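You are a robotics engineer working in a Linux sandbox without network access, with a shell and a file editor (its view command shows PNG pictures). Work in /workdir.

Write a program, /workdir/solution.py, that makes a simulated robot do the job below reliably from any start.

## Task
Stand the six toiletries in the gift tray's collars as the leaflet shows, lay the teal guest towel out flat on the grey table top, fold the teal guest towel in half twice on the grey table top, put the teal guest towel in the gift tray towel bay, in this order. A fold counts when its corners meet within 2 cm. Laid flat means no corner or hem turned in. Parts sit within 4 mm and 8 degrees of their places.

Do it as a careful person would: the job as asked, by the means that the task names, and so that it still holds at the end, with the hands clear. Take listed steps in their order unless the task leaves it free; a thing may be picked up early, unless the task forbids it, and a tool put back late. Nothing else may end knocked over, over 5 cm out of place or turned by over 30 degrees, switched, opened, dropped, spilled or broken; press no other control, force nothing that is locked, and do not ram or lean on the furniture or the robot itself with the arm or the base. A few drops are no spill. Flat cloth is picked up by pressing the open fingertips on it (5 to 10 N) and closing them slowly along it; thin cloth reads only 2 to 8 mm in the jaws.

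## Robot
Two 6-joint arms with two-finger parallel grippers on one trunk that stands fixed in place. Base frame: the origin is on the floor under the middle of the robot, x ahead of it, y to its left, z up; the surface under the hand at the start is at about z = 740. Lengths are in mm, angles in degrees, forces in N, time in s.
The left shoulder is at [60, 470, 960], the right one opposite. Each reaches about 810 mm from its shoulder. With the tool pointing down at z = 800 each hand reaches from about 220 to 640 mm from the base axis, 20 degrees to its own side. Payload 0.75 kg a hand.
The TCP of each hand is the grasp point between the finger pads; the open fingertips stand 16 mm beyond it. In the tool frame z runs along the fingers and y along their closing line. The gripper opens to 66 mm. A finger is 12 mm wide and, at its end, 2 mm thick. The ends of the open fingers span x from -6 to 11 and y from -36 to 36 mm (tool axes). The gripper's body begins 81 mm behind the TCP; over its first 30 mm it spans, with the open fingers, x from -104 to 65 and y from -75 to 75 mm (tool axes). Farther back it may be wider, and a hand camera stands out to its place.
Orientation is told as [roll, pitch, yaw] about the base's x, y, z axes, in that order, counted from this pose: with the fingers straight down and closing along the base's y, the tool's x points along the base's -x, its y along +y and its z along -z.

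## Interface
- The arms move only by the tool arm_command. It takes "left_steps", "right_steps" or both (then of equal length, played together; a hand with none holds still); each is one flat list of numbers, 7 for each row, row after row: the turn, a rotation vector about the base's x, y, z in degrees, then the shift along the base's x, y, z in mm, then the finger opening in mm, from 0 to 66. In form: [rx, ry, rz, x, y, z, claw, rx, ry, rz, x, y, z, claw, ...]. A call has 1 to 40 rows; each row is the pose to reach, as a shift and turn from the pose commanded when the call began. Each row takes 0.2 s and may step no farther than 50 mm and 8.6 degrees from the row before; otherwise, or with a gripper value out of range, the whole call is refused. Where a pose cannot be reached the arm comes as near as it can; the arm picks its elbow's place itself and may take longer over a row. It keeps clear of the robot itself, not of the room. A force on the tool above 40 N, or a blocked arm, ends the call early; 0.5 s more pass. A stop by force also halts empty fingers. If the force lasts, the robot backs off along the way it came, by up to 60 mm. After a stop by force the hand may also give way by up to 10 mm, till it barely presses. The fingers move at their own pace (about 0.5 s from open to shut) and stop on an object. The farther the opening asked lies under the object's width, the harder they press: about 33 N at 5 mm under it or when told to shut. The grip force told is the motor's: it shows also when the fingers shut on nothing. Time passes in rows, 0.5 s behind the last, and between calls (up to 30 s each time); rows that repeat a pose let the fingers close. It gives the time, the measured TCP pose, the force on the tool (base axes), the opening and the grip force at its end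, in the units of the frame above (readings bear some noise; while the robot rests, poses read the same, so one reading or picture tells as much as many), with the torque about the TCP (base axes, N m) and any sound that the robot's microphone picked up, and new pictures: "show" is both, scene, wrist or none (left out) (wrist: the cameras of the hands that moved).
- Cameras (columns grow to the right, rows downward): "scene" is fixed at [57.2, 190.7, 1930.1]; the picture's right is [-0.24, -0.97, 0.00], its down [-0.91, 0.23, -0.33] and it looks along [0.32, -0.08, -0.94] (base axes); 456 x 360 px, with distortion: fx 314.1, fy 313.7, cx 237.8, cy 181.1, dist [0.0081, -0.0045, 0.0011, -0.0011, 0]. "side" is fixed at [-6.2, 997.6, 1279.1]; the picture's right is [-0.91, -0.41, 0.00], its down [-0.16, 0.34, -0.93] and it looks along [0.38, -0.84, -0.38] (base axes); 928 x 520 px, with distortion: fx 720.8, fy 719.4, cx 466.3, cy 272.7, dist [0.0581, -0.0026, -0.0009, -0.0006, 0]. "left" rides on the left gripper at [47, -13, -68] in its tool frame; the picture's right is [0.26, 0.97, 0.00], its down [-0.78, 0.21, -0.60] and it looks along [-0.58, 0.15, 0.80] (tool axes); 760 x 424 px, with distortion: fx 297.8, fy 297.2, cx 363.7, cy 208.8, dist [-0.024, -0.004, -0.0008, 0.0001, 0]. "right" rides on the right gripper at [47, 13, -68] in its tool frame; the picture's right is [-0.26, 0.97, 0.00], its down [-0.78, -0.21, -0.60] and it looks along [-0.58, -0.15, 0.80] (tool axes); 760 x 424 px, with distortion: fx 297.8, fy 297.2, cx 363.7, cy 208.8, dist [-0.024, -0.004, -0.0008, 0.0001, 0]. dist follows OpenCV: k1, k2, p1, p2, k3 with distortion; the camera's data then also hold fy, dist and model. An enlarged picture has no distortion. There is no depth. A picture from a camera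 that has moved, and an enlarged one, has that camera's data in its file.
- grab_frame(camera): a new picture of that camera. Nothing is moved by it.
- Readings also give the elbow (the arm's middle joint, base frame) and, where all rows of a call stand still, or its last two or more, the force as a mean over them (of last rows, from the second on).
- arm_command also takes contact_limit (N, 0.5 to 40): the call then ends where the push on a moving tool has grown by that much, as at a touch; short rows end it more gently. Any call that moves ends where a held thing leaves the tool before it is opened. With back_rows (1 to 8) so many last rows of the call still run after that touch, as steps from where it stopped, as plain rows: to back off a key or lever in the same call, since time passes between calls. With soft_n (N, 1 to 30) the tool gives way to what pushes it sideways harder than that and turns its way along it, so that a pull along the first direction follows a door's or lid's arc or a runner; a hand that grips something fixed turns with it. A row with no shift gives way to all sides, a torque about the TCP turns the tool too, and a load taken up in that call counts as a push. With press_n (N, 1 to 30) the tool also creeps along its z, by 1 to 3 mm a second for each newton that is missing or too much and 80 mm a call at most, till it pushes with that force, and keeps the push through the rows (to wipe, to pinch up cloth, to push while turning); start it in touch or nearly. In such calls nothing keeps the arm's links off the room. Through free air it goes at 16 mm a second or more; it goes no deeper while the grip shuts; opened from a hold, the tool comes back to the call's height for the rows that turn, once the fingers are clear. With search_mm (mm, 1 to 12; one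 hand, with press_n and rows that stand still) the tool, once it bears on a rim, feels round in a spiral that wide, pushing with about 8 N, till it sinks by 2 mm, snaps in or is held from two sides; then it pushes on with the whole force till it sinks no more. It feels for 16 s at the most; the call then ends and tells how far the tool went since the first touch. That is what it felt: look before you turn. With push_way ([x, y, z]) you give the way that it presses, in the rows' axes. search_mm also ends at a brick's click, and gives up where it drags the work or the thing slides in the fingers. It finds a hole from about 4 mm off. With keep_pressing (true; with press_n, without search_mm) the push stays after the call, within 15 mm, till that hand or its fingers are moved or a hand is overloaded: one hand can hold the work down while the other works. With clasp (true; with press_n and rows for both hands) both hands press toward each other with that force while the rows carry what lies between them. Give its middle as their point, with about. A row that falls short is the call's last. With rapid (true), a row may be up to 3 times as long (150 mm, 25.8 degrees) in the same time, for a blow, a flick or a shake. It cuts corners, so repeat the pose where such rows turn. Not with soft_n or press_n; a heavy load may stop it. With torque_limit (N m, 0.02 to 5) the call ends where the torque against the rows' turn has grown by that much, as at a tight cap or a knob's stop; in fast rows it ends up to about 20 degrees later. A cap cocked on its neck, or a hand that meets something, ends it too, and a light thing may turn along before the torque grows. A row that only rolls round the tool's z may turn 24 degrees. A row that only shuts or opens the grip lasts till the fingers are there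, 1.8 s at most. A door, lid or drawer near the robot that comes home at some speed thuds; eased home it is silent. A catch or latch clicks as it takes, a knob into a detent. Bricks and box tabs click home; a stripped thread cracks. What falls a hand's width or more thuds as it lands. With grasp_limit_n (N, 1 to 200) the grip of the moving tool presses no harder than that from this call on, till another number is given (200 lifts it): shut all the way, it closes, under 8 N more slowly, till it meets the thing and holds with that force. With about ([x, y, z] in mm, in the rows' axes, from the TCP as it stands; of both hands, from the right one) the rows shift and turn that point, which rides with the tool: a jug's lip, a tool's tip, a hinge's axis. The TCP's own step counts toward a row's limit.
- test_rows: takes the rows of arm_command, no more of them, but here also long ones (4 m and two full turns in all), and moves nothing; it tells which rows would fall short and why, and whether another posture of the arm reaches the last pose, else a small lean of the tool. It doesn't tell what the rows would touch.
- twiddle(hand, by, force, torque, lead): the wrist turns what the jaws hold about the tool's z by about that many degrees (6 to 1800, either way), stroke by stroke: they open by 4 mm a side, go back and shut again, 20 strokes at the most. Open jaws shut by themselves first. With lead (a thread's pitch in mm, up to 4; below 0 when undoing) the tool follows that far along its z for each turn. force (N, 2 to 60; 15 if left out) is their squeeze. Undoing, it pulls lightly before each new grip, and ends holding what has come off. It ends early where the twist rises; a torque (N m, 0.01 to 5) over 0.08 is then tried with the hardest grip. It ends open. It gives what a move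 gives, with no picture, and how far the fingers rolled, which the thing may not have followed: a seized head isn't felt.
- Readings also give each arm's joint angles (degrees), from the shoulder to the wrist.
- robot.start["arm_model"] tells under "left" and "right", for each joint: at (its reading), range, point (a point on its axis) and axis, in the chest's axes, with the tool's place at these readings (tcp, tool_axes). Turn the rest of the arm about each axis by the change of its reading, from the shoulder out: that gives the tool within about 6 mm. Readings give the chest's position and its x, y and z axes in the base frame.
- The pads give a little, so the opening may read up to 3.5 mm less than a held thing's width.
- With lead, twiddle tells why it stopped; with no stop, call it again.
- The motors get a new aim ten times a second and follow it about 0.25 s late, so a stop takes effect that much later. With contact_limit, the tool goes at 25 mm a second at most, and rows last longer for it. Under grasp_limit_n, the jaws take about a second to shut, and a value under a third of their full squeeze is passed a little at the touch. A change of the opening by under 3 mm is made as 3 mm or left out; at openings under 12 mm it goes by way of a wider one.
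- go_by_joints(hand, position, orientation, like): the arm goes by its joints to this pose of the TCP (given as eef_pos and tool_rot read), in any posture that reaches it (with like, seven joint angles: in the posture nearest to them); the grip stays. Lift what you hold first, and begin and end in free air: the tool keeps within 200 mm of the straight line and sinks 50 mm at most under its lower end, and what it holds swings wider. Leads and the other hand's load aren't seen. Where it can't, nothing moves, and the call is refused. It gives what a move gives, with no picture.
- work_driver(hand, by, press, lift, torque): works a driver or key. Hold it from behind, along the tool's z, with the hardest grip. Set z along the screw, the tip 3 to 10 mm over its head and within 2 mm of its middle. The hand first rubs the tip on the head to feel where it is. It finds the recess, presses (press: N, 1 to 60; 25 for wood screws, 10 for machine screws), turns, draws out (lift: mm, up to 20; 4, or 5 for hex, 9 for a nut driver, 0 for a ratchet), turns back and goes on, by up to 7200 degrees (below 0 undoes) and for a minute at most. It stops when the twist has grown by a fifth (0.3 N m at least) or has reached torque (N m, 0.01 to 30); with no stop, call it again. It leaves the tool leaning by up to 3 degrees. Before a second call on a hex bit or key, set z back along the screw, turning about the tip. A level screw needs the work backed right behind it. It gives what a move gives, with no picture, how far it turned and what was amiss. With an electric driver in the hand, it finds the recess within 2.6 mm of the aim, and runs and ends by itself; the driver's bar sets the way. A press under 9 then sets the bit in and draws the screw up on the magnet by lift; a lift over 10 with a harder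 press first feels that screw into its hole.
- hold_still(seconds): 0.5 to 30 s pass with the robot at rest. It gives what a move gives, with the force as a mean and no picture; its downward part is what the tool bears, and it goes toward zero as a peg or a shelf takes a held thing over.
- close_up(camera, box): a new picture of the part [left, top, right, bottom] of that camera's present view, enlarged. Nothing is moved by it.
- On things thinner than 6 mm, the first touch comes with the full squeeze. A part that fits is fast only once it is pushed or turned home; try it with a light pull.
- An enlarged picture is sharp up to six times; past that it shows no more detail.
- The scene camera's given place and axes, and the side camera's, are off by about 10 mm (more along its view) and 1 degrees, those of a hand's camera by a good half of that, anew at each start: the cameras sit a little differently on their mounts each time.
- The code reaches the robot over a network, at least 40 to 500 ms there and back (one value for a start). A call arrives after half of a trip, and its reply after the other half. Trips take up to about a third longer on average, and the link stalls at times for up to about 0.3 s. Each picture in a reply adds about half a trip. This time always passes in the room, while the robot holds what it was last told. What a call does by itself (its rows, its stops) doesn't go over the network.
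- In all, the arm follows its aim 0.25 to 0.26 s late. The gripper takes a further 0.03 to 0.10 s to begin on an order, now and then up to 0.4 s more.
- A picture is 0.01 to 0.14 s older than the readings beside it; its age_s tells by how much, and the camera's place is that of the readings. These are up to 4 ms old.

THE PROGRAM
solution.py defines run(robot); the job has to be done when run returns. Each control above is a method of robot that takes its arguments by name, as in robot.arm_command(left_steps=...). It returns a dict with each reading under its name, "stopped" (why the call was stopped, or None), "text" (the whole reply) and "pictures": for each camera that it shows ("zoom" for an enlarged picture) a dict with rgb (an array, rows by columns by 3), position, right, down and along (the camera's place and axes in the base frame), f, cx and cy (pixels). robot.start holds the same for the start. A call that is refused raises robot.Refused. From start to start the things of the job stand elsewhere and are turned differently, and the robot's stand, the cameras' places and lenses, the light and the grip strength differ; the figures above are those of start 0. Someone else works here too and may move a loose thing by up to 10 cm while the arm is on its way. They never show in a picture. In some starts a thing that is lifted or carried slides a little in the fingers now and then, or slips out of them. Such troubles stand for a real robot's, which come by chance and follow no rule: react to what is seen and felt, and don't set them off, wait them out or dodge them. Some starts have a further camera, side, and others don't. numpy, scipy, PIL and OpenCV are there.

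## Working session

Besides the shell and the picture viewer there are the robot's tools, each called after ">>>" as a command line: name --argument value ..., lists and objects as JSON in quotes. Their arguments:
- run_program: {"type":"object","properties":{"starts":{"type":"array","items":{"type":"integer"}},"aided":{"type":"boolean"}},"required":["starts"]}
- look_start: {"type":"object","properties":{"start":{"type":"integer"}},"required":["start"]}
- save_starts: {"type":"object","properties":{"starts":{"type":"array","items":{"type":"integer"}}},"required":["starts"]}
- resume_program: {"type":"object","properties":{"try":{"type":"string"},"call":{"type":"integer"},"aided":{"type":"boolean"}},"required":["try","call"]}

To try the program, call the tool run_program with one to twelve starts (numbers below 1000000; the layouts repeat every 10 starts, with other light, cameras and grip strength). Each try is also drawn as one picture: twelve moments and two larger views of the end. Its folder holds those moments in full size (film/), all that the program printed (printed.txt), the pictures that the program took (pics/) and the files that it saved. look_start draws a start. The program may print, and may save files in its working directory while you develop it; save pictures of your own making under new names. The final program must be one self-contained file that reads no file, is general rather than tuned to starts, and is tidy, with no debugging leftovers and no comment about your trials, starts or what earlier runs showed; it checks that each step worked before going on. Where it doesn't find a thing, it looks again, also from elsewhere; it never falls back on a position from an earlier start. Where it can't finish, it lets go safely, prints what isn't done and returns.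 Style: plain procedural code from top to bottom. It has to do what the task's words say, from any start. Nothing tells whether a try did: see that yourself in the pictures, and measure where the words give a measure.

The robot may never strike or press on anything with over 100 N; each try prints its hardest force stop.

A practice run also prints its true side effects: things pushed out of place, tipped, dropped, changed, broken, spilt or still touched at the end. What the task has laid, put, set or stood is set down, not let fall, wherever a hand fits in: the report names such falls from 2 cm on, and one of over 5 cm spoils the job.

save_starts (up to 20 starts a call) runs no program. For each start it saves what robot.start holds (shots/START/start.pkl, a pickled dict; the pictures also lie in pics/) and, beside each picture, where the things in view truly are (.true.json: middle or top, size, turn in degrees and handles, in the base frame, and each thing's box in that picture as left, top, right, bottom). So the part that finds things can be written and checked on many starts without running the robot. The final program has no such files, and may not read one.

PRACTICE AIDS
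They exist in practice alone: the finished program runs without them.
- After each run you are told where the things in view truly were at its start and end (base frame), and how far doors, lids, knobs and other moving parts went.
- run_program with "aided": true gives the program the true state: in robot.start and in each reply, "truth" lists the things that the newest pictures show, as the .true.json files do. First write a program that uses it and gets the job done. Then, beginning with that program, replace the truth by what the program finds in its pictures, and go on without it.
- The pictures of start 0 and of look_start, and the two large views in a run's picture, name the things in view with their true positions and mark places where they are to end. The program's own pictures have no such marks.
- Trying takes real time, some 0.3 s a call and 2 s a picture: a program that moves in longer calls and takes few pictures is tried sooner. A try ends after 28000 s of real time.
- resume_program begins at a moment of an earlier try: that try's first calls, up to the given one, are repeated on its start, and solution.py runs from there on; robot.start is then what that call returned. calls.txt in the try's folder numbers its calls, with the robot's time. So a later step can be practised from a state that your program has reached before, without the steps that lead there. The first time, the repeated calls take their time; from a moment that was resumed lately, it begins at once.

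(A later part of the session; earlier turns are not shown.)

>>> run_program --starts '[0]' --aided true

```text
start 0: the program ran to its end; ended at 5 s after 9 calls; force stops 0; side effects: none; picture: runs/003_start0/film.png
truly, at the start (base frame, mm): small shower gel bottle middle [404.0, 226.0, 783.0], turned 6.0 degrees; small bath foam bottle middle [337.0, 403.0, 783.0], turned -108.0 degrees; rose soap carton middle [345.0, 283.0, 775.0], turned -160.0 degrees; body butter jar middle [664.0, 196.0, 760.0], turned 5.0 degrees; lip balm stick middle [549.0, 191.0, 773.0], turned -90.0 degrees; bath oil vial middle [565.0, 140.0, 772.0], turned -149.0 degrees; teal guest towel middle [350.0, -66.0, 762.0], its own corners [[333.0, 12.0, 743.0], [299.0, -99.0, 747.0], [292.0, -217.0, 749.0], [383.0, 17.0, 746.0]], 25% lying open; grey table top top [528.0, -100.0, 740.0], turned 90.0 degrees; gift tray towel bay top [328.0, -410.0, 746.0], turned 90.0 degrees; gift tray middle [363.0, -410.0, 755.0], turned -90.0 degrees; gift set leaflet middle [665.0, -140.0, 873.0], turned -96.0 degrees; folded orange t-shirt middle [369.0, 1030.0, 791.0], turned -90.0 degrees; folded orange t-shirt middle [370.0, 1025.0, 771.0], turned -89.0 degrees; folded orange t-shirt middle [368.0, 1032.0, 750.0], turned -91.0 degrees
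truly, at the end (base frame, mm): small shower gel bottle middle [404.0, 226.0, 783.0], turned 6.0 degrees; small bath foam bottle middle [337.0, 403.0, 783.0], turned -108.0 degrees; rose soap carton middle [345.0, 283.0, 775.0], turned -160.0 degrees; body butter jar middle [664.0, 196.0, 760.0], turned 5.0 degrees; lip balm stick middle [549.0, 191.0, 773.0], turned -90.0 degrees; bath oil vial middle [565.0, 140.0, 772.0], turned -149.0 degrees; teal guest towel middle [350.0, -66.0, 762.0], its own corners [[333.0, 12.0, 743.0], [299.0, -99.0, 747.0], [292.0, -217.0, 749.0], [383.0, 17.0, 746.0]], 25% lying open; grey table top top [528.0, -100.0, 740.0], turned 90.0 degrees; gift tray towel bay top [328.0, -410.0, 746.0], turned 90.0 degrees; gift set leaflet middle [665.0, -140.0, 873.0], turned -96.0 degrees; gift tray middle [363.0, -410.0, 755.0], turned -90.0 degrees; folded orange t-shirt middle [369.0, 1030.0, 791.0], turned -90.0 degrees; folded orange t-shirt middle [370.0, 1025.0, 771.0], turned -89.0 degrees; folded orange t-shirt middle [368.0, 1032.0, 750.0], turned -91.0 degrees
, 'left_opening', 'left_grip_force', 'left_joint angles', 'left_elbow', 'right_eef_pos', 'right_tool_rot', 'right_ft_force', 'right_ft_torque', 'right_opening', 'right_grip_force', 'right_joint angles', 'right_elbow', "right joints allow a turn about the tool's z of", 'chest position', 'chest axes', 'truth', 'pictures'])
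{'name': 'small shower gel bottle', 'centre': [404.0, 226.0, 783.0], 'size': [28.0, 28.0, 86.0], 'yaw': 6.0, 'tilt': 0, 'foot_top_z': [740.0, 826.0]}
{'name': 'small bath foam bottle', 'centre': [337.0, 403.0, 783.0], 'size': [28.0, 28.0, 86.0], 'yaw': -108.0, 'tilt': 0, 'foot_top_z': [740.0, 826.0]}
{'name': 'rose soap carton', 'centre': [345.0, 283.0, 775.0], 'size': [52.0, 24.0, 70.0], 'yaw': -160.0, 'tilt': 0, 'foot_top_z': [740.0, 810.0]}
{'name': 'body butter jar', 'centre': [664.0, 196.0, 760.0], 'size': [42.0, 42.0, 41.0], 'yaw': 5.0, 'tilt': 0, 'foot_top_z': [740.0, 781.0]}
{'name': 'lip balm stick', 'centre': [549.0, 191.0, 773.0], 'size': [18.0, 18.0, 66.0], 'yaw': -90.0, 'tilt': 0, 'foot_top_z': [740.0, 806.0]}
{'name': 'bath oil vial', 'centre': [565.0, 140.0, 772.0], 'size': [22.0, 22.0, 64.0], 'yaw': -149.0, 'tilt': 0, 'foot_top_z': [740.0, 804.0]}
{'name': 'teal guest towel', 'centre': [350.0, -66.0, 762.0], 'corners': [[292.0, -217.0, 749.0], [304.0, -212.0, 743.0], [446.0, 4.0, 743.0], [312.0, 41.0, 758.0]], 'top_z': 799.0, 'own_corners': [[333.0, 12.0, 743.0], [299.0, -99.0, 747.0], [292.0, -217.0, 749.0], [383.0, 17.0, 746.0]], 'lies_open': 0.25}
{'name': 'grey table top', 'top': [528.0, -100.0, 740.0], 'size': [1380.0, 700.0], 'yaw': 90.0}
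{'name': 'gift tray towel bay', 'top': [328.0, -410.0, 746.0], 'size': [264.0, 194.0], 'yaw': 90.0}
{'name': 'gift set leaflet', 'centre': [665.0, -140.0, 873.0], 'size': [420.0, 193.0, 265.0], 'yaw': -96.0, 'tilt': 0, 'foot_top_z': [740.0, 1005.0]}
{'name': 'gift tray', 'centre': [363.0, -410.0, 755.0], 'size': [280.0, 280.0, 30.0], 'yaw': -90.0, 'tilt': 0, 'foot_top_z': [740.0, 770.0]}
{'name': 'folded orange t-shirt', 'centre': [369.0, 1030.0, 791.0], 'size': [189.0, 229.0, 21.0], 'yaw': -90.0, 'tilt': 0, 'foot_top_z': [779.0, 804.0]}
{'name': 'folded orange t-shirt', 'centre': [370.0, 1025.0, 771.0], 'size': [189.0, 229.0, 21.0], 'yaw': -89.0, 'tilt': 0, 'foot_top_z': [758.0, 783.0]}
{'name': 'folded orange t-shirt', 'centre': [368.0, 1032.0, 750.0], 'size': [189.0, 229.0, 21.0], 'yaw': -91.0, 'tilt': 0, 'foot_top_z': [740.0, 761.0]}
1.35 times; it has an f, cx and cy of its own
```

```bash
cd /workdir; ls -R runs/003_start0; cat runs/003_start0/calls.txt; grep -v "^{'name" runs/003_start0/printed.txt | cut -c1-600
```

```text
runs/003_start0:
calls.txt
film
film.png
pics
printed.txt
solution.py

runs/003_start0/film:
00_0s.png
01_0s.png
02_0s.png
03_5s.png
04_5s.png
05_5s.png
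06_5s.png
07_5s.png
08_5s.png
09_5s.png
10_5s.png
11_5s.png

runs/003_start0/pics:
000_left.json
000_left.png
000_right.json
000_right.png
000_scene.json
000_scene.png
000_side.json
000_side.png
001_zoom.json
001_zoom.png
002_zoom.json
002_zoom.png
003_zoom.json
003_zoom.png
004_zoom.json
004_zoom.png
005_zoom.json
005_zoom.png
006_zoom.json
006_zoom.png
007_zoom.json
007_zoom.png
008_right.json
008_right.png
008_scene.json
008_scene.png
009_zoom.json
009_zoom.png
1 0.1 s close_up
2 0.2 s close_up
3 0.3 s close_up
4 0.3 s close_up
5 0.4 s close_up
6 0.5 s close_up
7 0.6 s close_up
8 5.2 s arm_command
9 5.3 s close_up
/workdir/runs/003_start0 ['Refused', '__class__', '__delattr__', '__dict__', '__dir__', '__doc__', '__eq__', '__firstlineno__', '__format__', '__ge__', '__getattr__', '__getattribute__', '__getstate__', '__gt__', '__hash__', '__init__', '__init_subclass__', '__le__', '__lt__', '__module__', '__ne__', '__new__', '__reduce__', '__reduce_ex__', '__repr__', '__setattr__', '__sizeof__', '__static_attributes__', '__str__', '__subclasshook__', '__weakref__', '_answer', '_n', 'start']
2.47 times; it has an f, cx and cy of its own
{'position': array([  -6.2,  997.6, 1279.1]), 'right': array([-0.9102, -0.4142,  0.    ]), 'down': array([-0.156 ,  0.3429, -0.9263]), 'along': array([ 0.3837, -0.8431, -0.3767]), 'f': 1780.6, 'cx': 663.7, 'cy': 401.2, 'age_s': 0.029} (518, 928, 3)
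1.34 times; it has an f, cx and cy of its own
{'position': array([ 361.4, -249.2, 1111.5]), 'right': array([ 0.2536,  0.9672, -0.0147]), 'down': array([ 0.7865, -0.1973,  0.5852]), 'along': array([ 0.5631, -0.1599, -0.8107]), 'f': 399.6, 'cx': 167.0, 'cy': 98.3, 'age_s': 0.047} (422, 760, 3)
4.80 times; it has an f, cx and cy of its own
{'position': array([  57.2,  190.7, 1930.1]), 'right': array([-0.2411, -0.9705,  0.    ]), 'down': array([-0.9148,  0.2273, -0.3338]), 'along': array([ 0.3239, -0.0805, -0.9427]), 'f': 1506.7, 'cx': -58.7, 'cy': 113.1, 'age_s': 0.028} (360, 456, 3)
1.00 times; it has an f, cx and cy of its own
{'position': array([  57.2,  190.7, 1930.1]), 'right': array([-0.2411, -0.9705,  0.    ]), 'down': array([-0.9148,  0.2273, -0.3338]), 'along': array([ 0.3239, -0.0805, -0.9427]), 'f': 313.9, 'cx': 237.1, 'cy': 181.3, 'age_s': 0.031} (360, 456, 3)
3.26 times; it has an f, cx and cy of its own
{'position': array([ 361.6, -249.1, 1111.5]), 'right': array([ 0.2536,  0.9672, -0.0137]), 'down': array([ 0.7857, -0.1977,  0.5861]), 'along': array([ 0.5641, -0.1593, -0.8101]), 'f': 971.1, 'cx': 641.3, 'cy': 421.9, 'age_s': 0.022} (422, 760, 3)
5.58 times; it has an f, cx and cy of its own
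{'position': array([ 361.6, -249.1, 1111.5]), 'right': array([ 0.2536,  0.9672, -0.0136]), 'down': array([ 0.7857, -0.1978,  0.5861]), 'along': array([ 0.5642, -0.1593, -0.8101]), 'f': 1661.4, 'cx': -47.0, 'cy': 273.8, 'age_s': 0.026} (422, 760, 3)
8.62 times; it has an f, cx and cy of its own
time: 5.2
left_eef_pos: [356.1, 678.2, 1011.1]
left_tool_rot: [-0.8, 1.2, 0.1]
left_ft_force: [1.9, 1.3, 1.5]
left_ft_torque: [-0.01, 0.12, 0.04]
left_opening: 66.1
left_grip_force: 0.0
left_joint angles: [-35.1, 2.2, 0.0, 96.8, -0.1, 82.5, -35.0]
left_elbow: [118.1, 510.9, 1258.0]
right_eef_pos: [430.0, -133.6, 1047.0]
right_tool_rot: [-1.7, -74.1, 1.5]
right_ft_force: [0.3, 1.0, 3.9]
right_ft_torque: [-0.02, 0.14, 0.09]
right_opening: 66.1
right_grip_force: 0.0
right_joint angles: [62.2, 11.2, 0.0, 106.8, -87.7, 58.6, 112.9]
right_elbow: [114.0, -367.1, 1243.0]
right joints allow a turn about the tool's z of: [60.0, -280.0]
chest position: [0.2, -0.1, 960.1]
chest axes: [[1.0, 0.0, 0.0], [0.0, 1.0, 0.0], [0.0, 0.0, 1.0]]
dict_keys(['stopped', 'text', 'time', 'left_eef_pos', 'left_tool_rot', 'left_ft_force', 'left_ft_torque', 'left_opening', 'left_grip_force', 'left_joint angles', 'left_elbow', 'right_eef_pos', 'right_tool_rot', 'right_ft_force', 'right_ft_torque', 'right_opening', 'right_grip_force', 'right_joint angles', 'right_elbow', "right joints allow a turn about the tool's z of", 'chest position', 'chest axes', 'truth', 'pictures'])
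1.35 times; it has an f, cx and cy of its own
```

View /workdir/runs/003_start0/pics/001_zoom.png

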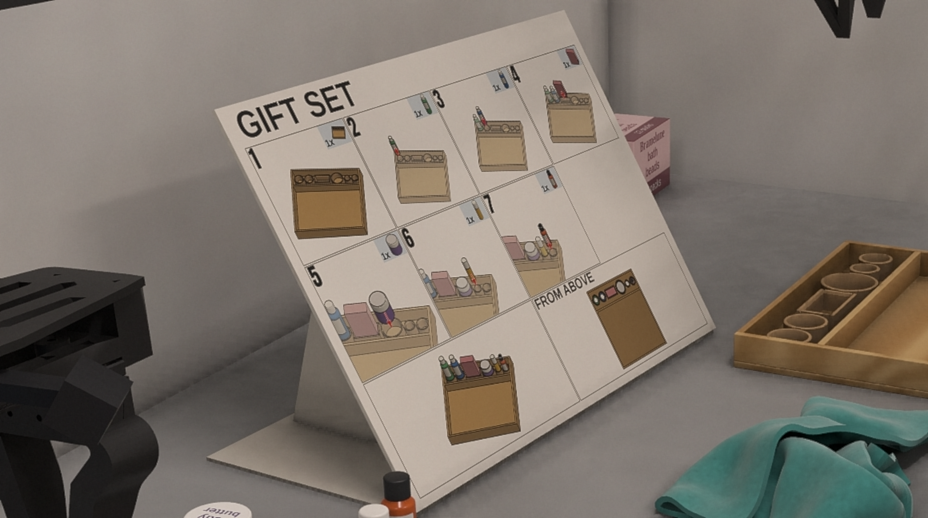

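View /workdir/runs/003_start0/pics/003_zoom.png

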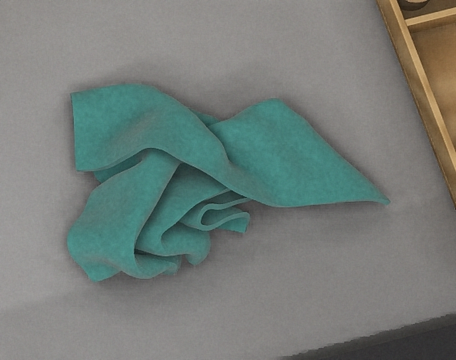

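View /workdir/runs/003_start0/pics/005_zoom.png

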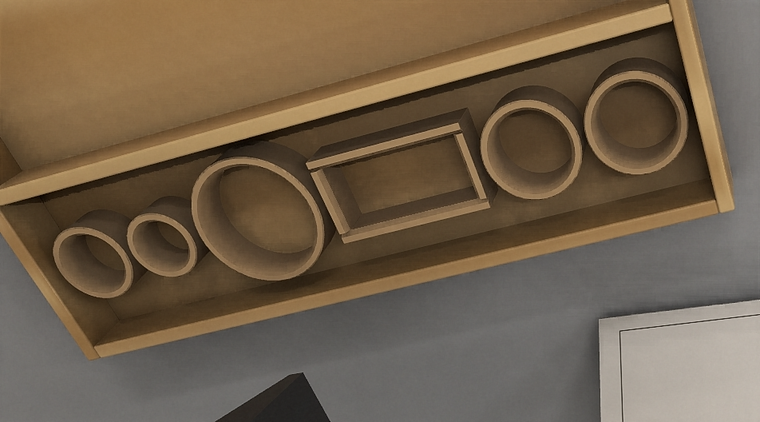

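View /workdir/runs/003_start0/pics/006_zoom.png

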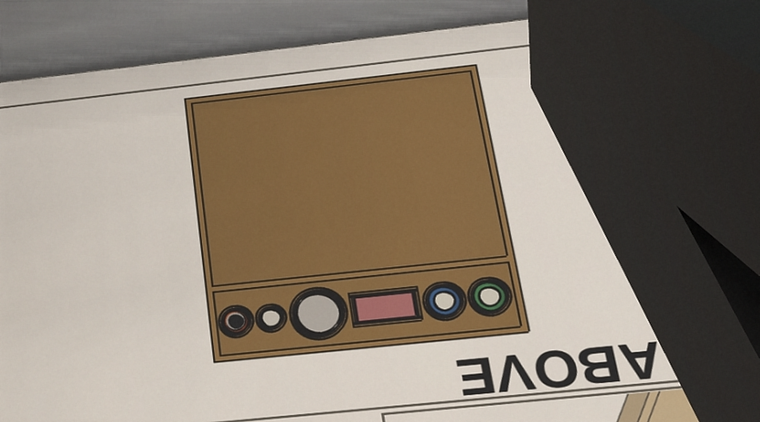

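View /workdir/runs/003_start0/pics/008_right.png

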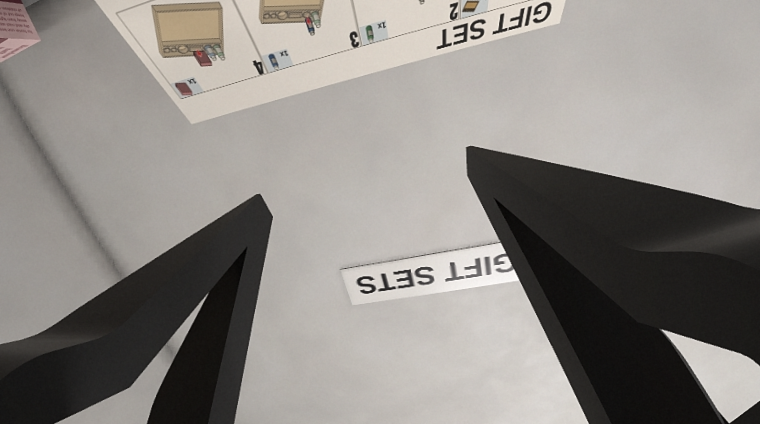

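View /workdir/runs/003_start0/film.png

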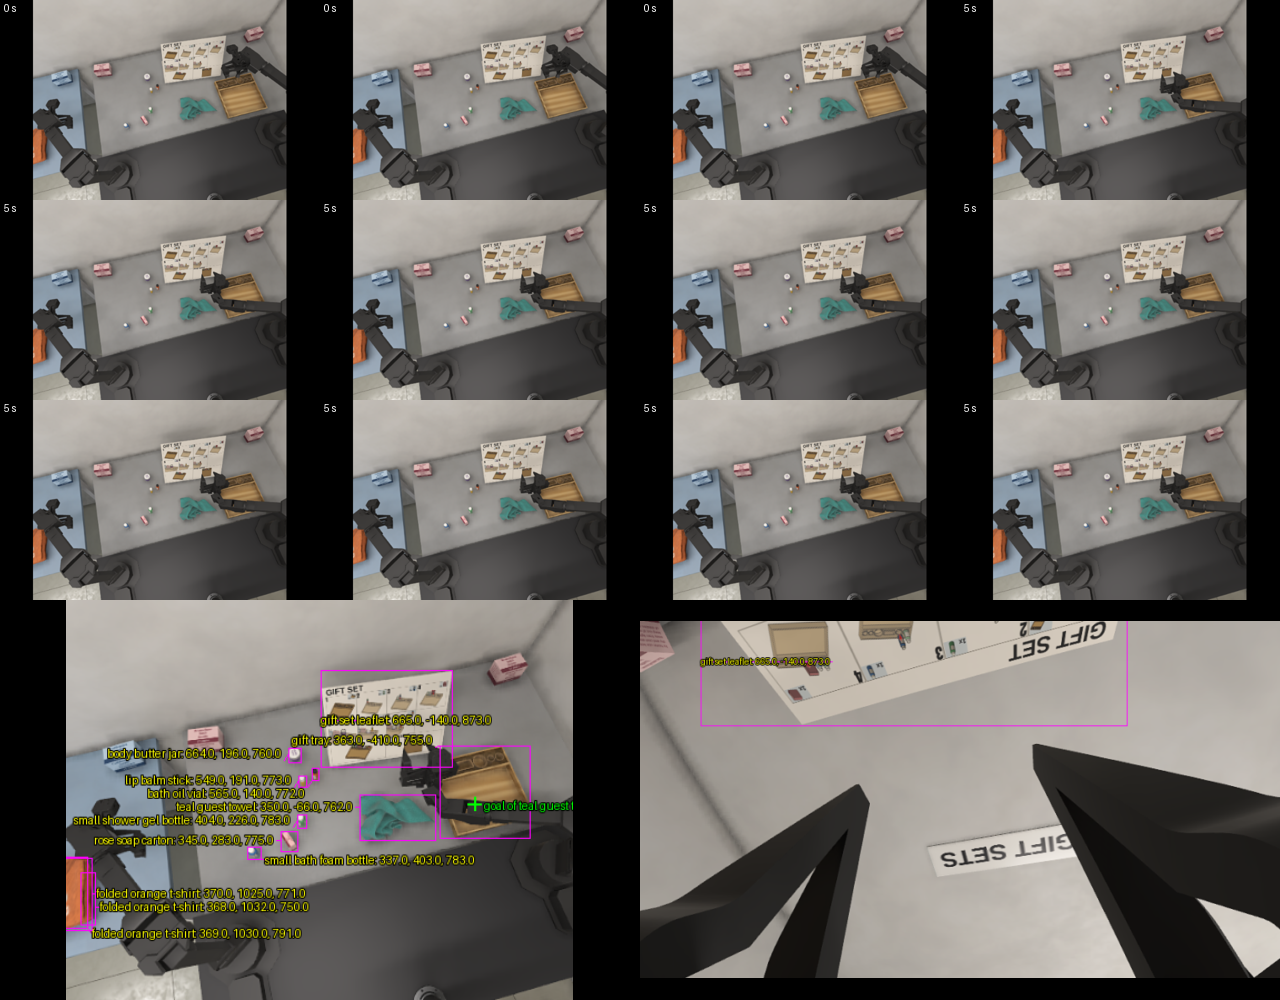

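```bash
cd /workdir; mkdir -p exp; cat > exp/base.py <<'EOF'
import numpy as np, time, pickle, os, cv2
from scipy.spatial.transform import Rotation as Rot
R0=np.diag([-1.,1.,-1.])
S={}
LOG=[]
def rpy(r,p,y): return Rot.from_euler('xyz',[r,p,y],degrees=True).as_matrix()@R0
def ori(yaw=0,tilt=0,roll=0):
    # tilt: fingers lean toward the hand's forward direction
    return Rot.from_euler('z',yaw,degrees=True).as_matrix()@Rot.from_euler('y',-tilt,degrees=True).as_matrix()@Rot.from_euler('x',roll,degrees=True).as_matrix()@R0
def init(robot):
    S['robot']=robot; S['r']=robot.start; S['t0']=time.time()
    S['claw']={h:min(66,robot.start[h+'_opening']) for h in('left','right')}
    LOG.append(('start',robot.start))
def pose(h):
    r=S['r']; return np.array(r[h+'_eef_pos'],float), rpy(*r[h+'_tool_rot'])
def note(tag,r):
    if 'left_eef_pos' in r: S['r']=r
    LOG.append((tag,r)); return r
def dump():
    pickle.dump(LOG,open('log.pkl','wb'))
def rows_to(h,p,R,n,claw):
    p0,Ra=pose(h)
    dp=np.zeros(3) if p is None else np.array(p,float)-p0
    rv=np.zeros(3) if R is None else Rot.from_matrix(R@Ra.T).as_rotvec(degrees=True)
    return dp,rv
def move(left=None,right=None,speed=35,show='none',tag='move',hold=0,**kw):
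    goals={h:g for h,g in(('left',left),('right',right)) if g is not None}
    d={h:rows_to(h,g[0],g[1],0,0) for h,g in goals.items()}
    n=int(max(1,max(np.ceil(max(np.linalg.norm(dp)/speed,np.linalg.norm(rv)/7.5)) for dp,rv in d.values())))
    n=min(n,40-hold)
    args={}
    for h,(dp,rv) in d.items():
        if len(goals[h])>2 and goals[h][2] is not None: S['claw'][h]=goals[h][2]
        rows=[]
        for i in list(range(1,n+1))+[n]*hold: rows+=[*(rv*i/n),*(dp*i/n),S['claw'][h]]
        args[h+'_steps']=[float(v) for v in rows]
    t=time.time()
    r=note(tag,S['robot'].arm_command(show=show,**args,**kw))
    for h,g in goals.items():
        p,R=pose(h)
        print(f"#{len(LOG)-1} {tag} t={r['time']:.1f} real={time.time()-t:.1f} n={n} {h} pos={p} err={np.round(p-g[0],1) if g[0] is not None else ''} rerr={np.round(Rot.from_matrix(R@g[1].T).as_rotvec(degrees=True),1) if g[1] is not None else ''} F={r[h+'_ft_force']} open={r[h+'_opening']} grip={r[h+'_grip_force']} stop={r['stopped']}")
    return r
def shot(cam,box=None,tag='shot'):
    t=time.time()
    r=S['robot'].grab_frame(camera=cam) if box is None else S['robot'].close_up(camera=cam,box=[int(b) for b in box])
    LOG.append((tag,dict(r,state={k:v for k,v in S['r'].items() if k not in('pictures','truth')},cam=cam)))
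    print(f'#{len(LOG)-1} {tag} {cam} real={time.time()-t:.1f}')
    return r['pictures'][cam if box is None else 'zoom']
def truth(name):
    for tag,r in LOG[::-1]:
        for t in r.get('truth',[]) or []:
            if t['name']==name: return t
def project(pic,P):
    d=np.atleast_2d(P)-pic['position']; z=d@pic['along']
    return np.stack([pic['cx']+pic['f']*(d@pic['right'])/z,pic['cy']+pic['f']*(d@pic['down'])/z],-1)
EOF
cat > exp/e1.py <<'EOF'
def run(robot):
    init(robot)
    T=np.array(truth('gift tray')['centre'])
    c=T+[100,0,0]
    # tray views
    for dx,dy,z,yaw,tilt in [(-260,0,1000,0,0),(-230,0,930,0,0),(-150,0,1000,0,-25),(-120,0,880,0,0),(-120,80,880,0,0),(-120,-80,880,0,0),(-60,0,880,0,-20),(-100,-100,900,45,0),(0,-150,880,90,0),(0,-50,860,90,0),(0,50,860,90,0),(0,110,860,90,0),(0,0,860,90,0),(0,-100,860,90,0),(-100,100,900,-45,0),(-20,130,900,-90,0),(-120,0,880,0,0),(-160,0,850,0,15)]:
        move(right=([c[0]+dx,c[1]+dy,z],ori(yaw,tilt)))
        shot('right',tag='tray')
        if (dx,dy,yaw) in[(-120,0,0),(-60,0,0),(0,0,90)]: shot('right',[190,20,570,232],tag='trayz')
    # small steps
    p,R=pose('right')
    for d in [(1,0,0)]*4+[(-1,0,0)]*6+[(0,1,0)]*6+[(0,-1,0)]*6+[(0,0,1)]*4+[(0,0,-1)]*6:
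        r=note('small',robot.arm_command(right_steps=[0,0,0,*d,66]))
        print(d,np.round(pose('right')[0]-p,1),r['right_tool_rot'],r['right_ft_force'])
    for claw in (45,25,0,66):
        move(right=(None,None,claw),hold=2); shot('right',tag='claw')
    for n in ['small bath foam bottle','rose soap carton','small shower gel bottle','bath oil vial','lip balm stick','body butter jar']:
        q=np.array(truth(n)['centre']); u=q[:2]-[60,470]; yaw=np.degrees(np.arctan2(u[1],u[0])); u/=np.linalg.norm(u)
        move(left=([*(q[:2]-u*70),870],ori(yaw,10)))
        pic=shot('left',tag='item')
        a=project(pic,q)[0]
        shot('left',[max(0,a[0]-120),max(0,a[1]-70),a[0]+120,a[1]+70],tag='itemz')
    dump()
EOF
cat exp/base.py exp/e1.py > solution.py
```

```text
(no output)
```

>>> run_program --starts '[0,4,7]' --aided true

```text
start 0: the program ran to its end; ended at 73 s after 98 calls; force stops 0; side effects: none; picture: runs/004_start0/film.png
truly, at the start (base frame, mm): small shower gel bottle middle [404.0, 226.0, 783.0], turned 6.0 degrees; small bath foam bottle middle [337.0, 403.0, 783.0], turned -108.0 degrees; rose soap carton middle [345.0, 283.0, 775.0], turned -160.0 degrees; body butter jar middle [664.0, 196.0, 760.0], turned 5.0 degrees; lip balm stick middle [549.0, 191.0, 773.0], turned -90.0 degrees; bath oil vial middle [565.0, 140.0, 772.0], turned -149.0 degrees; teal guest towel middle [350.0, -66.0, 762.0], its own corners [[333.0, 12.0, 743.0], [299.0, -99.0, 747.0], [292.0, -217.0, 749.0], [383.0, 17.0, 746.0]], 25% lying open; grey table top top [528.0, -100.0, 740.0], turned 90.0 degrees; gift tray towel bay top [328.0, -410.0, 746.0], turned 90.0 degrees; gift tray middle [363.0, -410.0, 755.0], turned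 -90.0 degrees; gift set leaflet middle [665.0, -140.0, 873.0], turned -96.0 degrees; folded orange t-shirt middle [369.0, 1030.0, 791.0], turned -90.0 degrees; folded orange t-shirt middle [370.0, 1025.0, 771.0], turned -89.0 degrees; folded orange t-shirt middle [368.0, 1032.0, 750.0], turned -91.0 degrees
truly, at the end (base frame, mm): small shower gel bottle middle [404.0, 226.0, 783.0], turned 6.0 degrees; small bath foam bottle middle [337.0, 403.0, 783.0], turned -108.0 degrees; rose soap carton middle [345.0, 283.0, 775.0], turned -160.0 degrees; body butter jar middle [664.0, 196.0, 760.0], turned 5.0 degrees; lip balm stick middle [549.0, 191.0, 773.0], turned -90.0 degrees; bath oil vial middle [565.0, 140.0, 772.0], turned -149.0 degrees; teal guest towel middle [350.0, -66.0, 762.0], its own corners [[333.0, 12.0, 743.0], [299.0, -99.0, 747.0], [292.0, -217.0, 749.0], [383.0, 17.0, 746.0]], 25% lying open; grey table top top [528.0, -100.0, 740.0], turned 90.0 degrees; gift tray towel bay top [328.0, -410.0, 746.0], turned 90.0 degrees; gift tray middle [363.0, -410.0, 755.0], turned -90.0 degrees; bath bead box middle [798.0, 500.0, 777.0], turned -97.0 degrees; gift set leaflet middle [665.0, -140.0, 873.0], turned -96.0 degrees
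0, -1, 0) [-3.9  3.5 -0.6] [-0.1, -15.1, 0.4] [5.8, 5.0, -2.3]
(0, -1, 0) [-3.4  2.4 -0.2] [0.0, -15.1, 0.3] [6.3, 4.6, -3.0]
(0, 0, 1) [-3.5  2.3 -0.3] [0.0, -15.1, 0.3] [5.0, 4.9, -2.5]
(0, 0, 1) [-3.9  2.2  0.5] [0.0, -15.1, 0.3] [4.5, 4.3, -3.4]
(0, 0, 1) [-4.1  2.1  0.6] [0.0, -15.0, 0.3] [5.1, 3.8, -3.8]
(0, 0, 1) [-5.1  1.9  0.8] [-0.1, -14.8, 0.2] [2.3, 3.2, -5.0]
(0, 0, -1) [-5.1  1.9  0.9] [-0.1, -14.9, 0.2] [2.4, 2.7, -5.6]
(0, 0, -1) [-4.3  1.7  1.2] [0.0, -15.0, 0.2] [0.9, 2.2, -0.8]
(0, 0, -1) [-3.8  2.1  1.4] [0.1, -15.2, 0.2] [1.0, 1.0, 0.4]
(0, 0, -1) [-3.1  2.2  1.5] [0.2, -15.5, 0.2] [1.1, 2.7, 2.1]
(0, 0, -1) [-2.3  2.5  1.2] [0.2, -15.6, 0.4] [0.9, 1.8, 3.3]
(0, 0, -1) [-2.   2.5  0.1] [0.2, -15.7, 0.4] [1.0, 0.5, 3.7]
#73 move t=58.2 real=1.8 n=1 right pos=[ 301.4 -410.9  852.3] err= rerr= F=[2.3, 0.5, 3.6] open=44.9 grip=0.0 stop=None
#74 claw right real=1.6
#75 move t=59.6 real=1.6 n=1 right pos=[ 300.7 -409.6  851.9] err= rerr= F=[-1.1, 1.6, 3.0] open=24.9 grip=0.1 stop=None
#76 claw right real=1.2
#77 move t=61.0 real=1.8 n=1 right pos=[ 301.  -410.1  851.8] err= rerr= F=[1.7, 1.4, 3.8] open=0.0 grip=25.6 stop=None
#78 claw right real=1.3
#79 move t=63.1 real=2.5 n=1 right pos=[ 301.1 -411.2  851.7] err= rerr= F=[-1.7, -0.6, 0.1] open=65.8 grip=0.1 stop=None
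#80 claw right real=1.5
#81 move t=65.7 real=3.1 n=9 left pos=[269.4 422.8 875.3] err=[0.4 3.3 5.3] rerr=[ 0.7 -0.5  0.4] F=[3.1, -0.2, 0.9] open=66.1 grip=0.1 stop=None
#82 item left real=1.7
#83 itemz left real=1.1
#84 move t=67.1 real=1.5 n=3 left pos=[282.2 324.8 865.9] err=[-4.3  3.4 -4.1] rerr=[0.1 0.7 0.5] F=[-4.1, 3.7, 1.1] open=66.1 grip=0.0 stop=None
#85 item left real=1.3
#86 itemz left real=1.1
#87 move t=68.4 real=1.4 n=3 left pos=[347.3 267.5 869.1] err=[ 0.4  1.  -0.9] rerr=[ 0.3  0.2 -0. ] F=[-5.6, 4.4, -0.3] open=66.1 grip=0.2 stop=None
#88 item left real=1.3
#89 itemz left real=1.2
#90 move t=70.3 real=2.2 n=6 left pos=[503.7 172.8 866.1] err=[-2.7 -5.5 -3.9] rerr=[ 0.1  0.  -1.3] F=[-9.3, 6.0, 0.1] open=66.1 grip=0.1 stop=None
#91 item left real=1.4
#92 itemz left real=1.2
#93 move t=71.5 real=1.3 n=2 left pos=[491.5 225.2 863.5] err=[ 3.3 -0.5 -6.5] rerr=[0.2 0.8 0.3] F=[11.1, -6.2, -2.2] open=66.1 grip=0.1 stop=None
#94 item left real=1.6
#95 itemz left real=0.9
#96 move t=73.0 real=2.0 n=4 left pos=[598.  224.5 874.7] err=[-2.3 -0.4  4.7] rerr=[-0.  -0.5 -0.2] F=[-14.2, 7.2, 0.0] open=66.1 grip=0.1 stop=None
#97 item left real=1.3
#98 itemz left real=0.9

start 4: the program ran to its end; ended at 84 s after 98 calls; force stops 0; side effects: none; picture: runs/004_start4/film.png
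truly, at the start (base frame, mm): small shower gel bottle middle [235.0, 135.0, 783.0], turned 0.0 degrees; small bath foam bottle middle [358.0, 194.0, 783.0], turned -62.0 degrees; rose soap carton middle [485.0, 322.0, 775.0], turned -39.0 degrees; body butter jar middle [384.0, 310.0, 760.0], turned 85.0 degrees; lip balm stick middle [307.0, 203.0, 773.0], turned -31.0 degrees; bath oil vial middle [424.0, 175.0, 772.0], turned 145.0 degrees; teal guest towel middle [437.0, -62.0, 763.0], its own corners [[453.0, 15.0, 743.0], [384.0, -62.0, 743.0], [354.0, -191.0, 746.0], [492.0, 0.0, 776.0]], 23% lying open; grey table top top [528.0, -100.0, 740.0], turned 90.0 degrees; gift tray towel bay top [328.0, -410.0, 746.0], turned 90.0 degrees; gift set leaflet middle [630.0, -201.0, 873.0], turned -92.0 degrees; gift tray middle [363.0, -410.0, 755.0], turned -90.0 degrees
truly, at the end (base frame, mm): small shower gel bottle middle [235.0, 135.0, 783.0], turned 0.0 degrees; small bath foam bottle middle [358.0, 194.0, 783.0], turned -62.0 degrees; rose soap carton middle [485.0, 322.0, 775.0], turned -39.0 degrees; body butter jar middle [384.0, 310.0, 760.0], turned 85.0 degrees; lip balm stick middle [307.0, 203.0, 773.0], turned -31.0 degrees; bath oil vial middle [424.0, 175.0, 772.0], turned 145.0 degrees; teal guest towel middle [437.0, -62.0, 763.0], its own corners [[453.0, 15.0, 743.0], [384.0, -62.0, 743.0], [354.0, -191.0, 746.0], [492.0, 0.0, 776.0]], 23% lying open; grey table top top [528.0, -100.0, 740.0], turned 90.0 degrees; gift tray towel bay top [328.0, -410.0, 746.0], turned 90.0 degrees; gift tray middle [363.0, -410.0, 755.0], turned -90.0 degrees; gift set leaflet middle [630.0, -201.0, 873.0], turned -92.0 degrees
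(0, -1, 0) [-3.8  4.2 -0.4] [0.2, -15.3, 0.4] [3.5, 4.0, -0.2]
(0, -1, 0) [-3.8  3.2 -0.5] [0.1, -15.2, 0.4] [4.8, 3.1, -4.8]
(0, 0, 1) [-3.8  2.9 -0.5] [0.1, -15.2, 0.4] [5.7, 4.0, -5.3]
(0, 0, 1) [-4.3  2.4  0. ] [0.1, -15.1, 0.4] [4.2, 2.3, -4.6]
(0, 0, 1) [-5.6  2.4  0.7] [0.1, -14.9, 0.4] [2.3, 3.4, -4.5]
(0, 0, 1) [-5.7  2.5  1.9] [0.1, -15.0, 0.4] [2.9, 3.4, -3.8]
(0, 0, -1) [-5.4  2.1  1.9] [0.1, -15.1, 0.4] [0.3, 2.4, 0.2]
(0, 0, -1) [-4.5  1.8  2. ] [0.1, -15.3, 0.4] [1.1, 0.8, 2.1]
(0, 0, -1) [-4.1  2.2  1.9] [0.2, -15.5, 0.5] [-1.7, -0.3, 3.4]
(0, 0, -1) [-3.1  2.6  1.6] [0.3, -15.6, 0.5] [0.2, 1.6, 3.5]
(0, 0, -1) [-2.5  2.5  1. ] [0.3, -15.8, 0.5] [0.6, 0.4, 4.6]
(0, 0, -1) [-2.5  2.8  0. ] [0.2, -15.7, 0.6] [0.2, 0.1, 3.7]
#73 move t=65.5 real=1.6 n=1 right pos=[ 301.7 -412.1  852.6] err= rerr= F=[3.2, 0.3, 3.3] open=45.0 grip=0.0 stop=None
#74 claw right real=1.9
#75 move t=67.2 real=1.7 n=1 right pos=[ 301.6 -411.4  852.1] err= rerr= F=[2.3, 2.7, 2.2] open=25.0 grip=0.0 stop=None
#76 claw right real=1.5
#77 move t=68.8 real=1.9 n=1 right pos=[ 300.1 -411.7  851.8] err= rerr= F=[-3.2, 0.7, 1.0] open=0.0 grip=25.7 stop=None
#78 claw right real=1.5
#79 move t=70.7 real=2.1 n=1 right pos=[ 300.2 -411.3  851.6] err= rerr= F=[-1.5, 2.8, 2.2] open=65.9 grip=0.0 stop=None
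#80 claw right real=1.9
#81 move t=72.8 real=2.7 n=6 left pos=[304.8 241.8 872.1] err=[-1.8  0.2  2.1] rerr=[-0.3  1.1 -0.1] F=[5.8, -5.5, -1.4] open=65.9 grip=0.0 stop=None
#82 item left real=1.6
#83 itemz left real=1.4
#84 move t=74.9 real=2.4 n=5 left pos=[414.8 344.4 871.2] err=[-4.1 -0.6  1.2] rerr=[ 0.1 -0.1 -0.6] F=[-7.8, 2.1, 0.4] open=65.9 grip=0.1 stop=None
#85 item left real=1.4
#86 itemz left real=1.3
#87 move t=77.5 real=2.7 n=8 left pos=[209.  200.3 871. ] err=[6.4 3.3 1. ] rerr=[-0.5  0.1  0.8] F=[2.6, -2.1, -1.1] open=65.9 grip=0.1 stop=None
#88 item left real=1.6
#89 itemz left real=1.2
#90 move t=79.6 real=2.1 n=5 left pos=[363.8 218.9 867.6] err=[-5.8 -0.2 -2.4] rerr=[ 0.5  0.1 -0.8] F=[-5.9, 5.7, 0.0] open=65.9 grip=0.1 stop=None
#91 item left real=1.4
#92 itemz left real=1.2
#93 move t=81.6 real=2.3 n=4 left pos=[265.7 252.3 871.4] err=[ 6.2 -2.1  1.4] rerr=[0.  0.3 0.7] F=[6.0, -5.6, -2.1] open=65.9 grip=0.1 stop=None
#94 item left real=1.3
#95 itemz left real=1.2
#96 move t=83.4 real=1.9 n=3 left pos=[319.2 338.5 871.2] err=[-2.  -2.5  1.2] rerr=[-0.3 -0.2 -0.3] F=[1.9, -3.2, -1.5] open=65.9 grip=0.0 stop=None
#97 item left real=1.7
#98 itemz left real=1.1

start 7: the program ran to its end; ended at 110 s after 98 calls; force stops 0; side effects: none; picture: runs/004_start7/film.png
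truly, at the start (base frame, mm): small shower gel bottle middle [601.0, 364.0, 783.0], turned 160.0 degrees; small bath foam bottle middle [347.0, 56.0, 783.0], turned -140.0 degrees; rose soap carton middle [392.0, 288.0, 775.0], turned -168.0 degrees; body butter jar middle [484.0, 290.0, 760.0], turned -180.0 degrees; lip balm stick middle [403.0, 89.0, 773.0], turned -122.0 degrees; bath oil vial middle [569.0, 123.0, 772.0], turned -107.0 degrees; teal guest towel middle [491.0, 12.0, 763.0], its own corners [[491.0, 92.0, 743.0], [435.0, 4.0, 743.0], [422.0, -125.0, 748.0], [542.0, 89.0, 748.0]], 23% lying open; grey table top top [578.0, -50.0, 740.0], turned 90.0 degrees; gift tray towel bay top [378.0, -360.0, 746.0], turned 90.0 degrees; gift tray middle [413.0, -360.0, 755.0], turned -90.0 degrees; gift set leaflet middle [747.0, -27.0, 873.0], turned -77.0 degrees
truly, at the end (base frame, mm): small shower gel bottle middle [601.0, 364.0, 783.0], turned 160.0 degrees; small bath foam bottle middle [347.0, 56.0, 783.0], turned -140.0 degrees; rose soap carton middle [392.0, 288.0, 775.0], turned -168.0 degrees; body butter jar middle [484.0, 290.0, 760.0], turned -180.0 degrees; lip balm stick middle [403.0, 89.0, 773.0], turned -122.0 degrees; bath oil vial middle [569.0, 123.0, 772.0], turned -107.0 degrees; teal guest towel middle [491.0, 12.0, 763.0], its own corners [[491.0, 92.0, 743.0], [435.0, 4.0, 743.0], [422.0, -125.0, 748.0], [542.0, 89.0, 748.0]], 23% lying open; grey table top top [578.0, -50.0, 740.0], turned 90.0 degrees; gift tray towel bay top [378.0, -360.0, 746.0], turned 90.0 degrees; gift tray middle [413.0, -360.0, 755.0], turned -90.0 degrees
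) [-3.8  4.9  0. ] [0.0, -15.6, 0.4] [3.9, 4.1, -2.7]
(0, -1, 0) [-3.7  3.9  0. ] [0.0, -15.6, 0.5] [4.5, 4.3, -3.8]
(0, 0, 1) [-3.4  3.1  0. ] [0.0, -15.5, 0.5] [4.0, 2.8, -4.8]
(0, 0, 1) [-3.8  2.6  0.7] [-0.1, -15.4, 0.5] [4.0, 3.3, -5.4]
(0, 0, 1) [-4.2  2.3  1.5] [-0.1, -15.4, 0.4] [4.3, 3.1, -4.7]
(0, 0, 1) [-4.6  2.   1.4] [-0.2, -15.3, 0.4] [3.3, 1.4, -6.2]
(0, 0, -1) [-4.6  2.1  1.5] [-0.2, -15.3, 0.5] [1.9, 2.7, -6.1]
(0, 0, -1) [-4.5  2.1  1.6] [-0.1, -15.3, 0.5] [1.9, 2.8, -2.3]
(0, 0, -1) [-3.3  2.8  2.3] [0.1, -15.7, 0.5] [0.4, 1.2, 0.9]
(0, 0, -1) [-2.8  3.   2.4] [0.1, -15.8, 0.5] [2.2, 2.3, 1.1]
(0, 0, -1) [-2.2  3.1  2.3] [0.2, -16.0, 0.6] [3.2, 1.4, 1.5]
(0, 0, -1) [-1.8  3.6  2.2] [0.3, -16.2, 0.6] [-0.2, 0.7, 3.4]
#73 move t=82.8 real=2.5 n=1 right pos=[ 351.7 -360.7  854.6] err= rerr= F=[-2.0, 1.7, 2.4] open=45.1 grip=0.0 stop=None
#74 claw right real=1.7
#75 move t=85.1 real=2.3 n=1 right pos=[ 352.3 -361.3  854.6] err= rerr= F=[-0.1, 0.4, 4.1] open=25.0 grip=0.2 stop=None
#76 claw right real=1.7
#77 move t=87.4 real=2.4 n=1 right pos=[ 351.8 -361.2  854.1] err= rerr= F=[-1.2, 1.5, 3.2] open=0.0 grip=25.4 stop=None
#78 claw right real=2.1
#79 move t=89.8 real=2.5 n=1 right pos=[ 351.9 -363.   854. ] err= rerr= F=[0.6, -0.6, 2.5] open=66.0 grip=0.1 stop=None
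#80 claw right real=1.9
#81 move t=92.9 real=3.0 n=8 left pos=[309.3 114.7 878.2] err=[2.2 1.2 8.2] rerr=[-0.6  0.4  0.4] F=[2.0, -1.9, 3.0] open=66.0 grip=0.0 stop=None
#82 item left real=2.1
#83 itemz left real=1.7
#84 move t=96.0 real=2.4 n=6 left pos=[327.6 319.  865.9] err=[-3.  -2.6 -4.1] rerr=[ 0.3  0.9 -1. ] F=[7.4, -4.8, -1.9] open=66.0 grip=0.1 stop=None
#85 item left real=1.6
#86 itemz left real=1.5
#87 move t=99.3 real=2.6 n=7 left pos=[524.  376.6 866. ] err=[-8.3 -0.9 -4. ] rerr=[-0.  -0.2 -0. ] F=[-10.5, 2.3, 1.1] open=66.0 grip=0.1 stop=None
#88 item left real=2.1
#89 itemz left real=1.8
#90 move t=102.7 real=3.2 n=7 left pos=[515.  169.1 869.7] err=[ 3.8  6.7 -0.3] rerr=[0.1 0.4 0.8] F=[-13.4, 6.9, 0.4] open=66.0 grip=0.1 stop=None
#91 item left real=1.6
#92 itemz left real=1.5
#93 move t=105.6 real=2.1 n=5 left pos=[359.8 136.2 866.3] err=[ 3.6 -4.8 -3.7] rerr=[ 0.2  0.3 -0.3] F=[8.2, -7.9, -2.6] open=66.0 grip=0.1 stop=None
#94 item left real=1.9
#95 itemz left real=1.6
#96 move t=108.7 real=2.3 n=6 left pos=[420.4 318.2 874.4] err=[0.8 0.8 4.4] rerr=[ 0.1 -0.4 -0.1] F=[8.9, -5.0, -2.4] open=66.0 grip=0.0 stop=None
#97 item left real=1.5
#98 itemz left real=1.5
```

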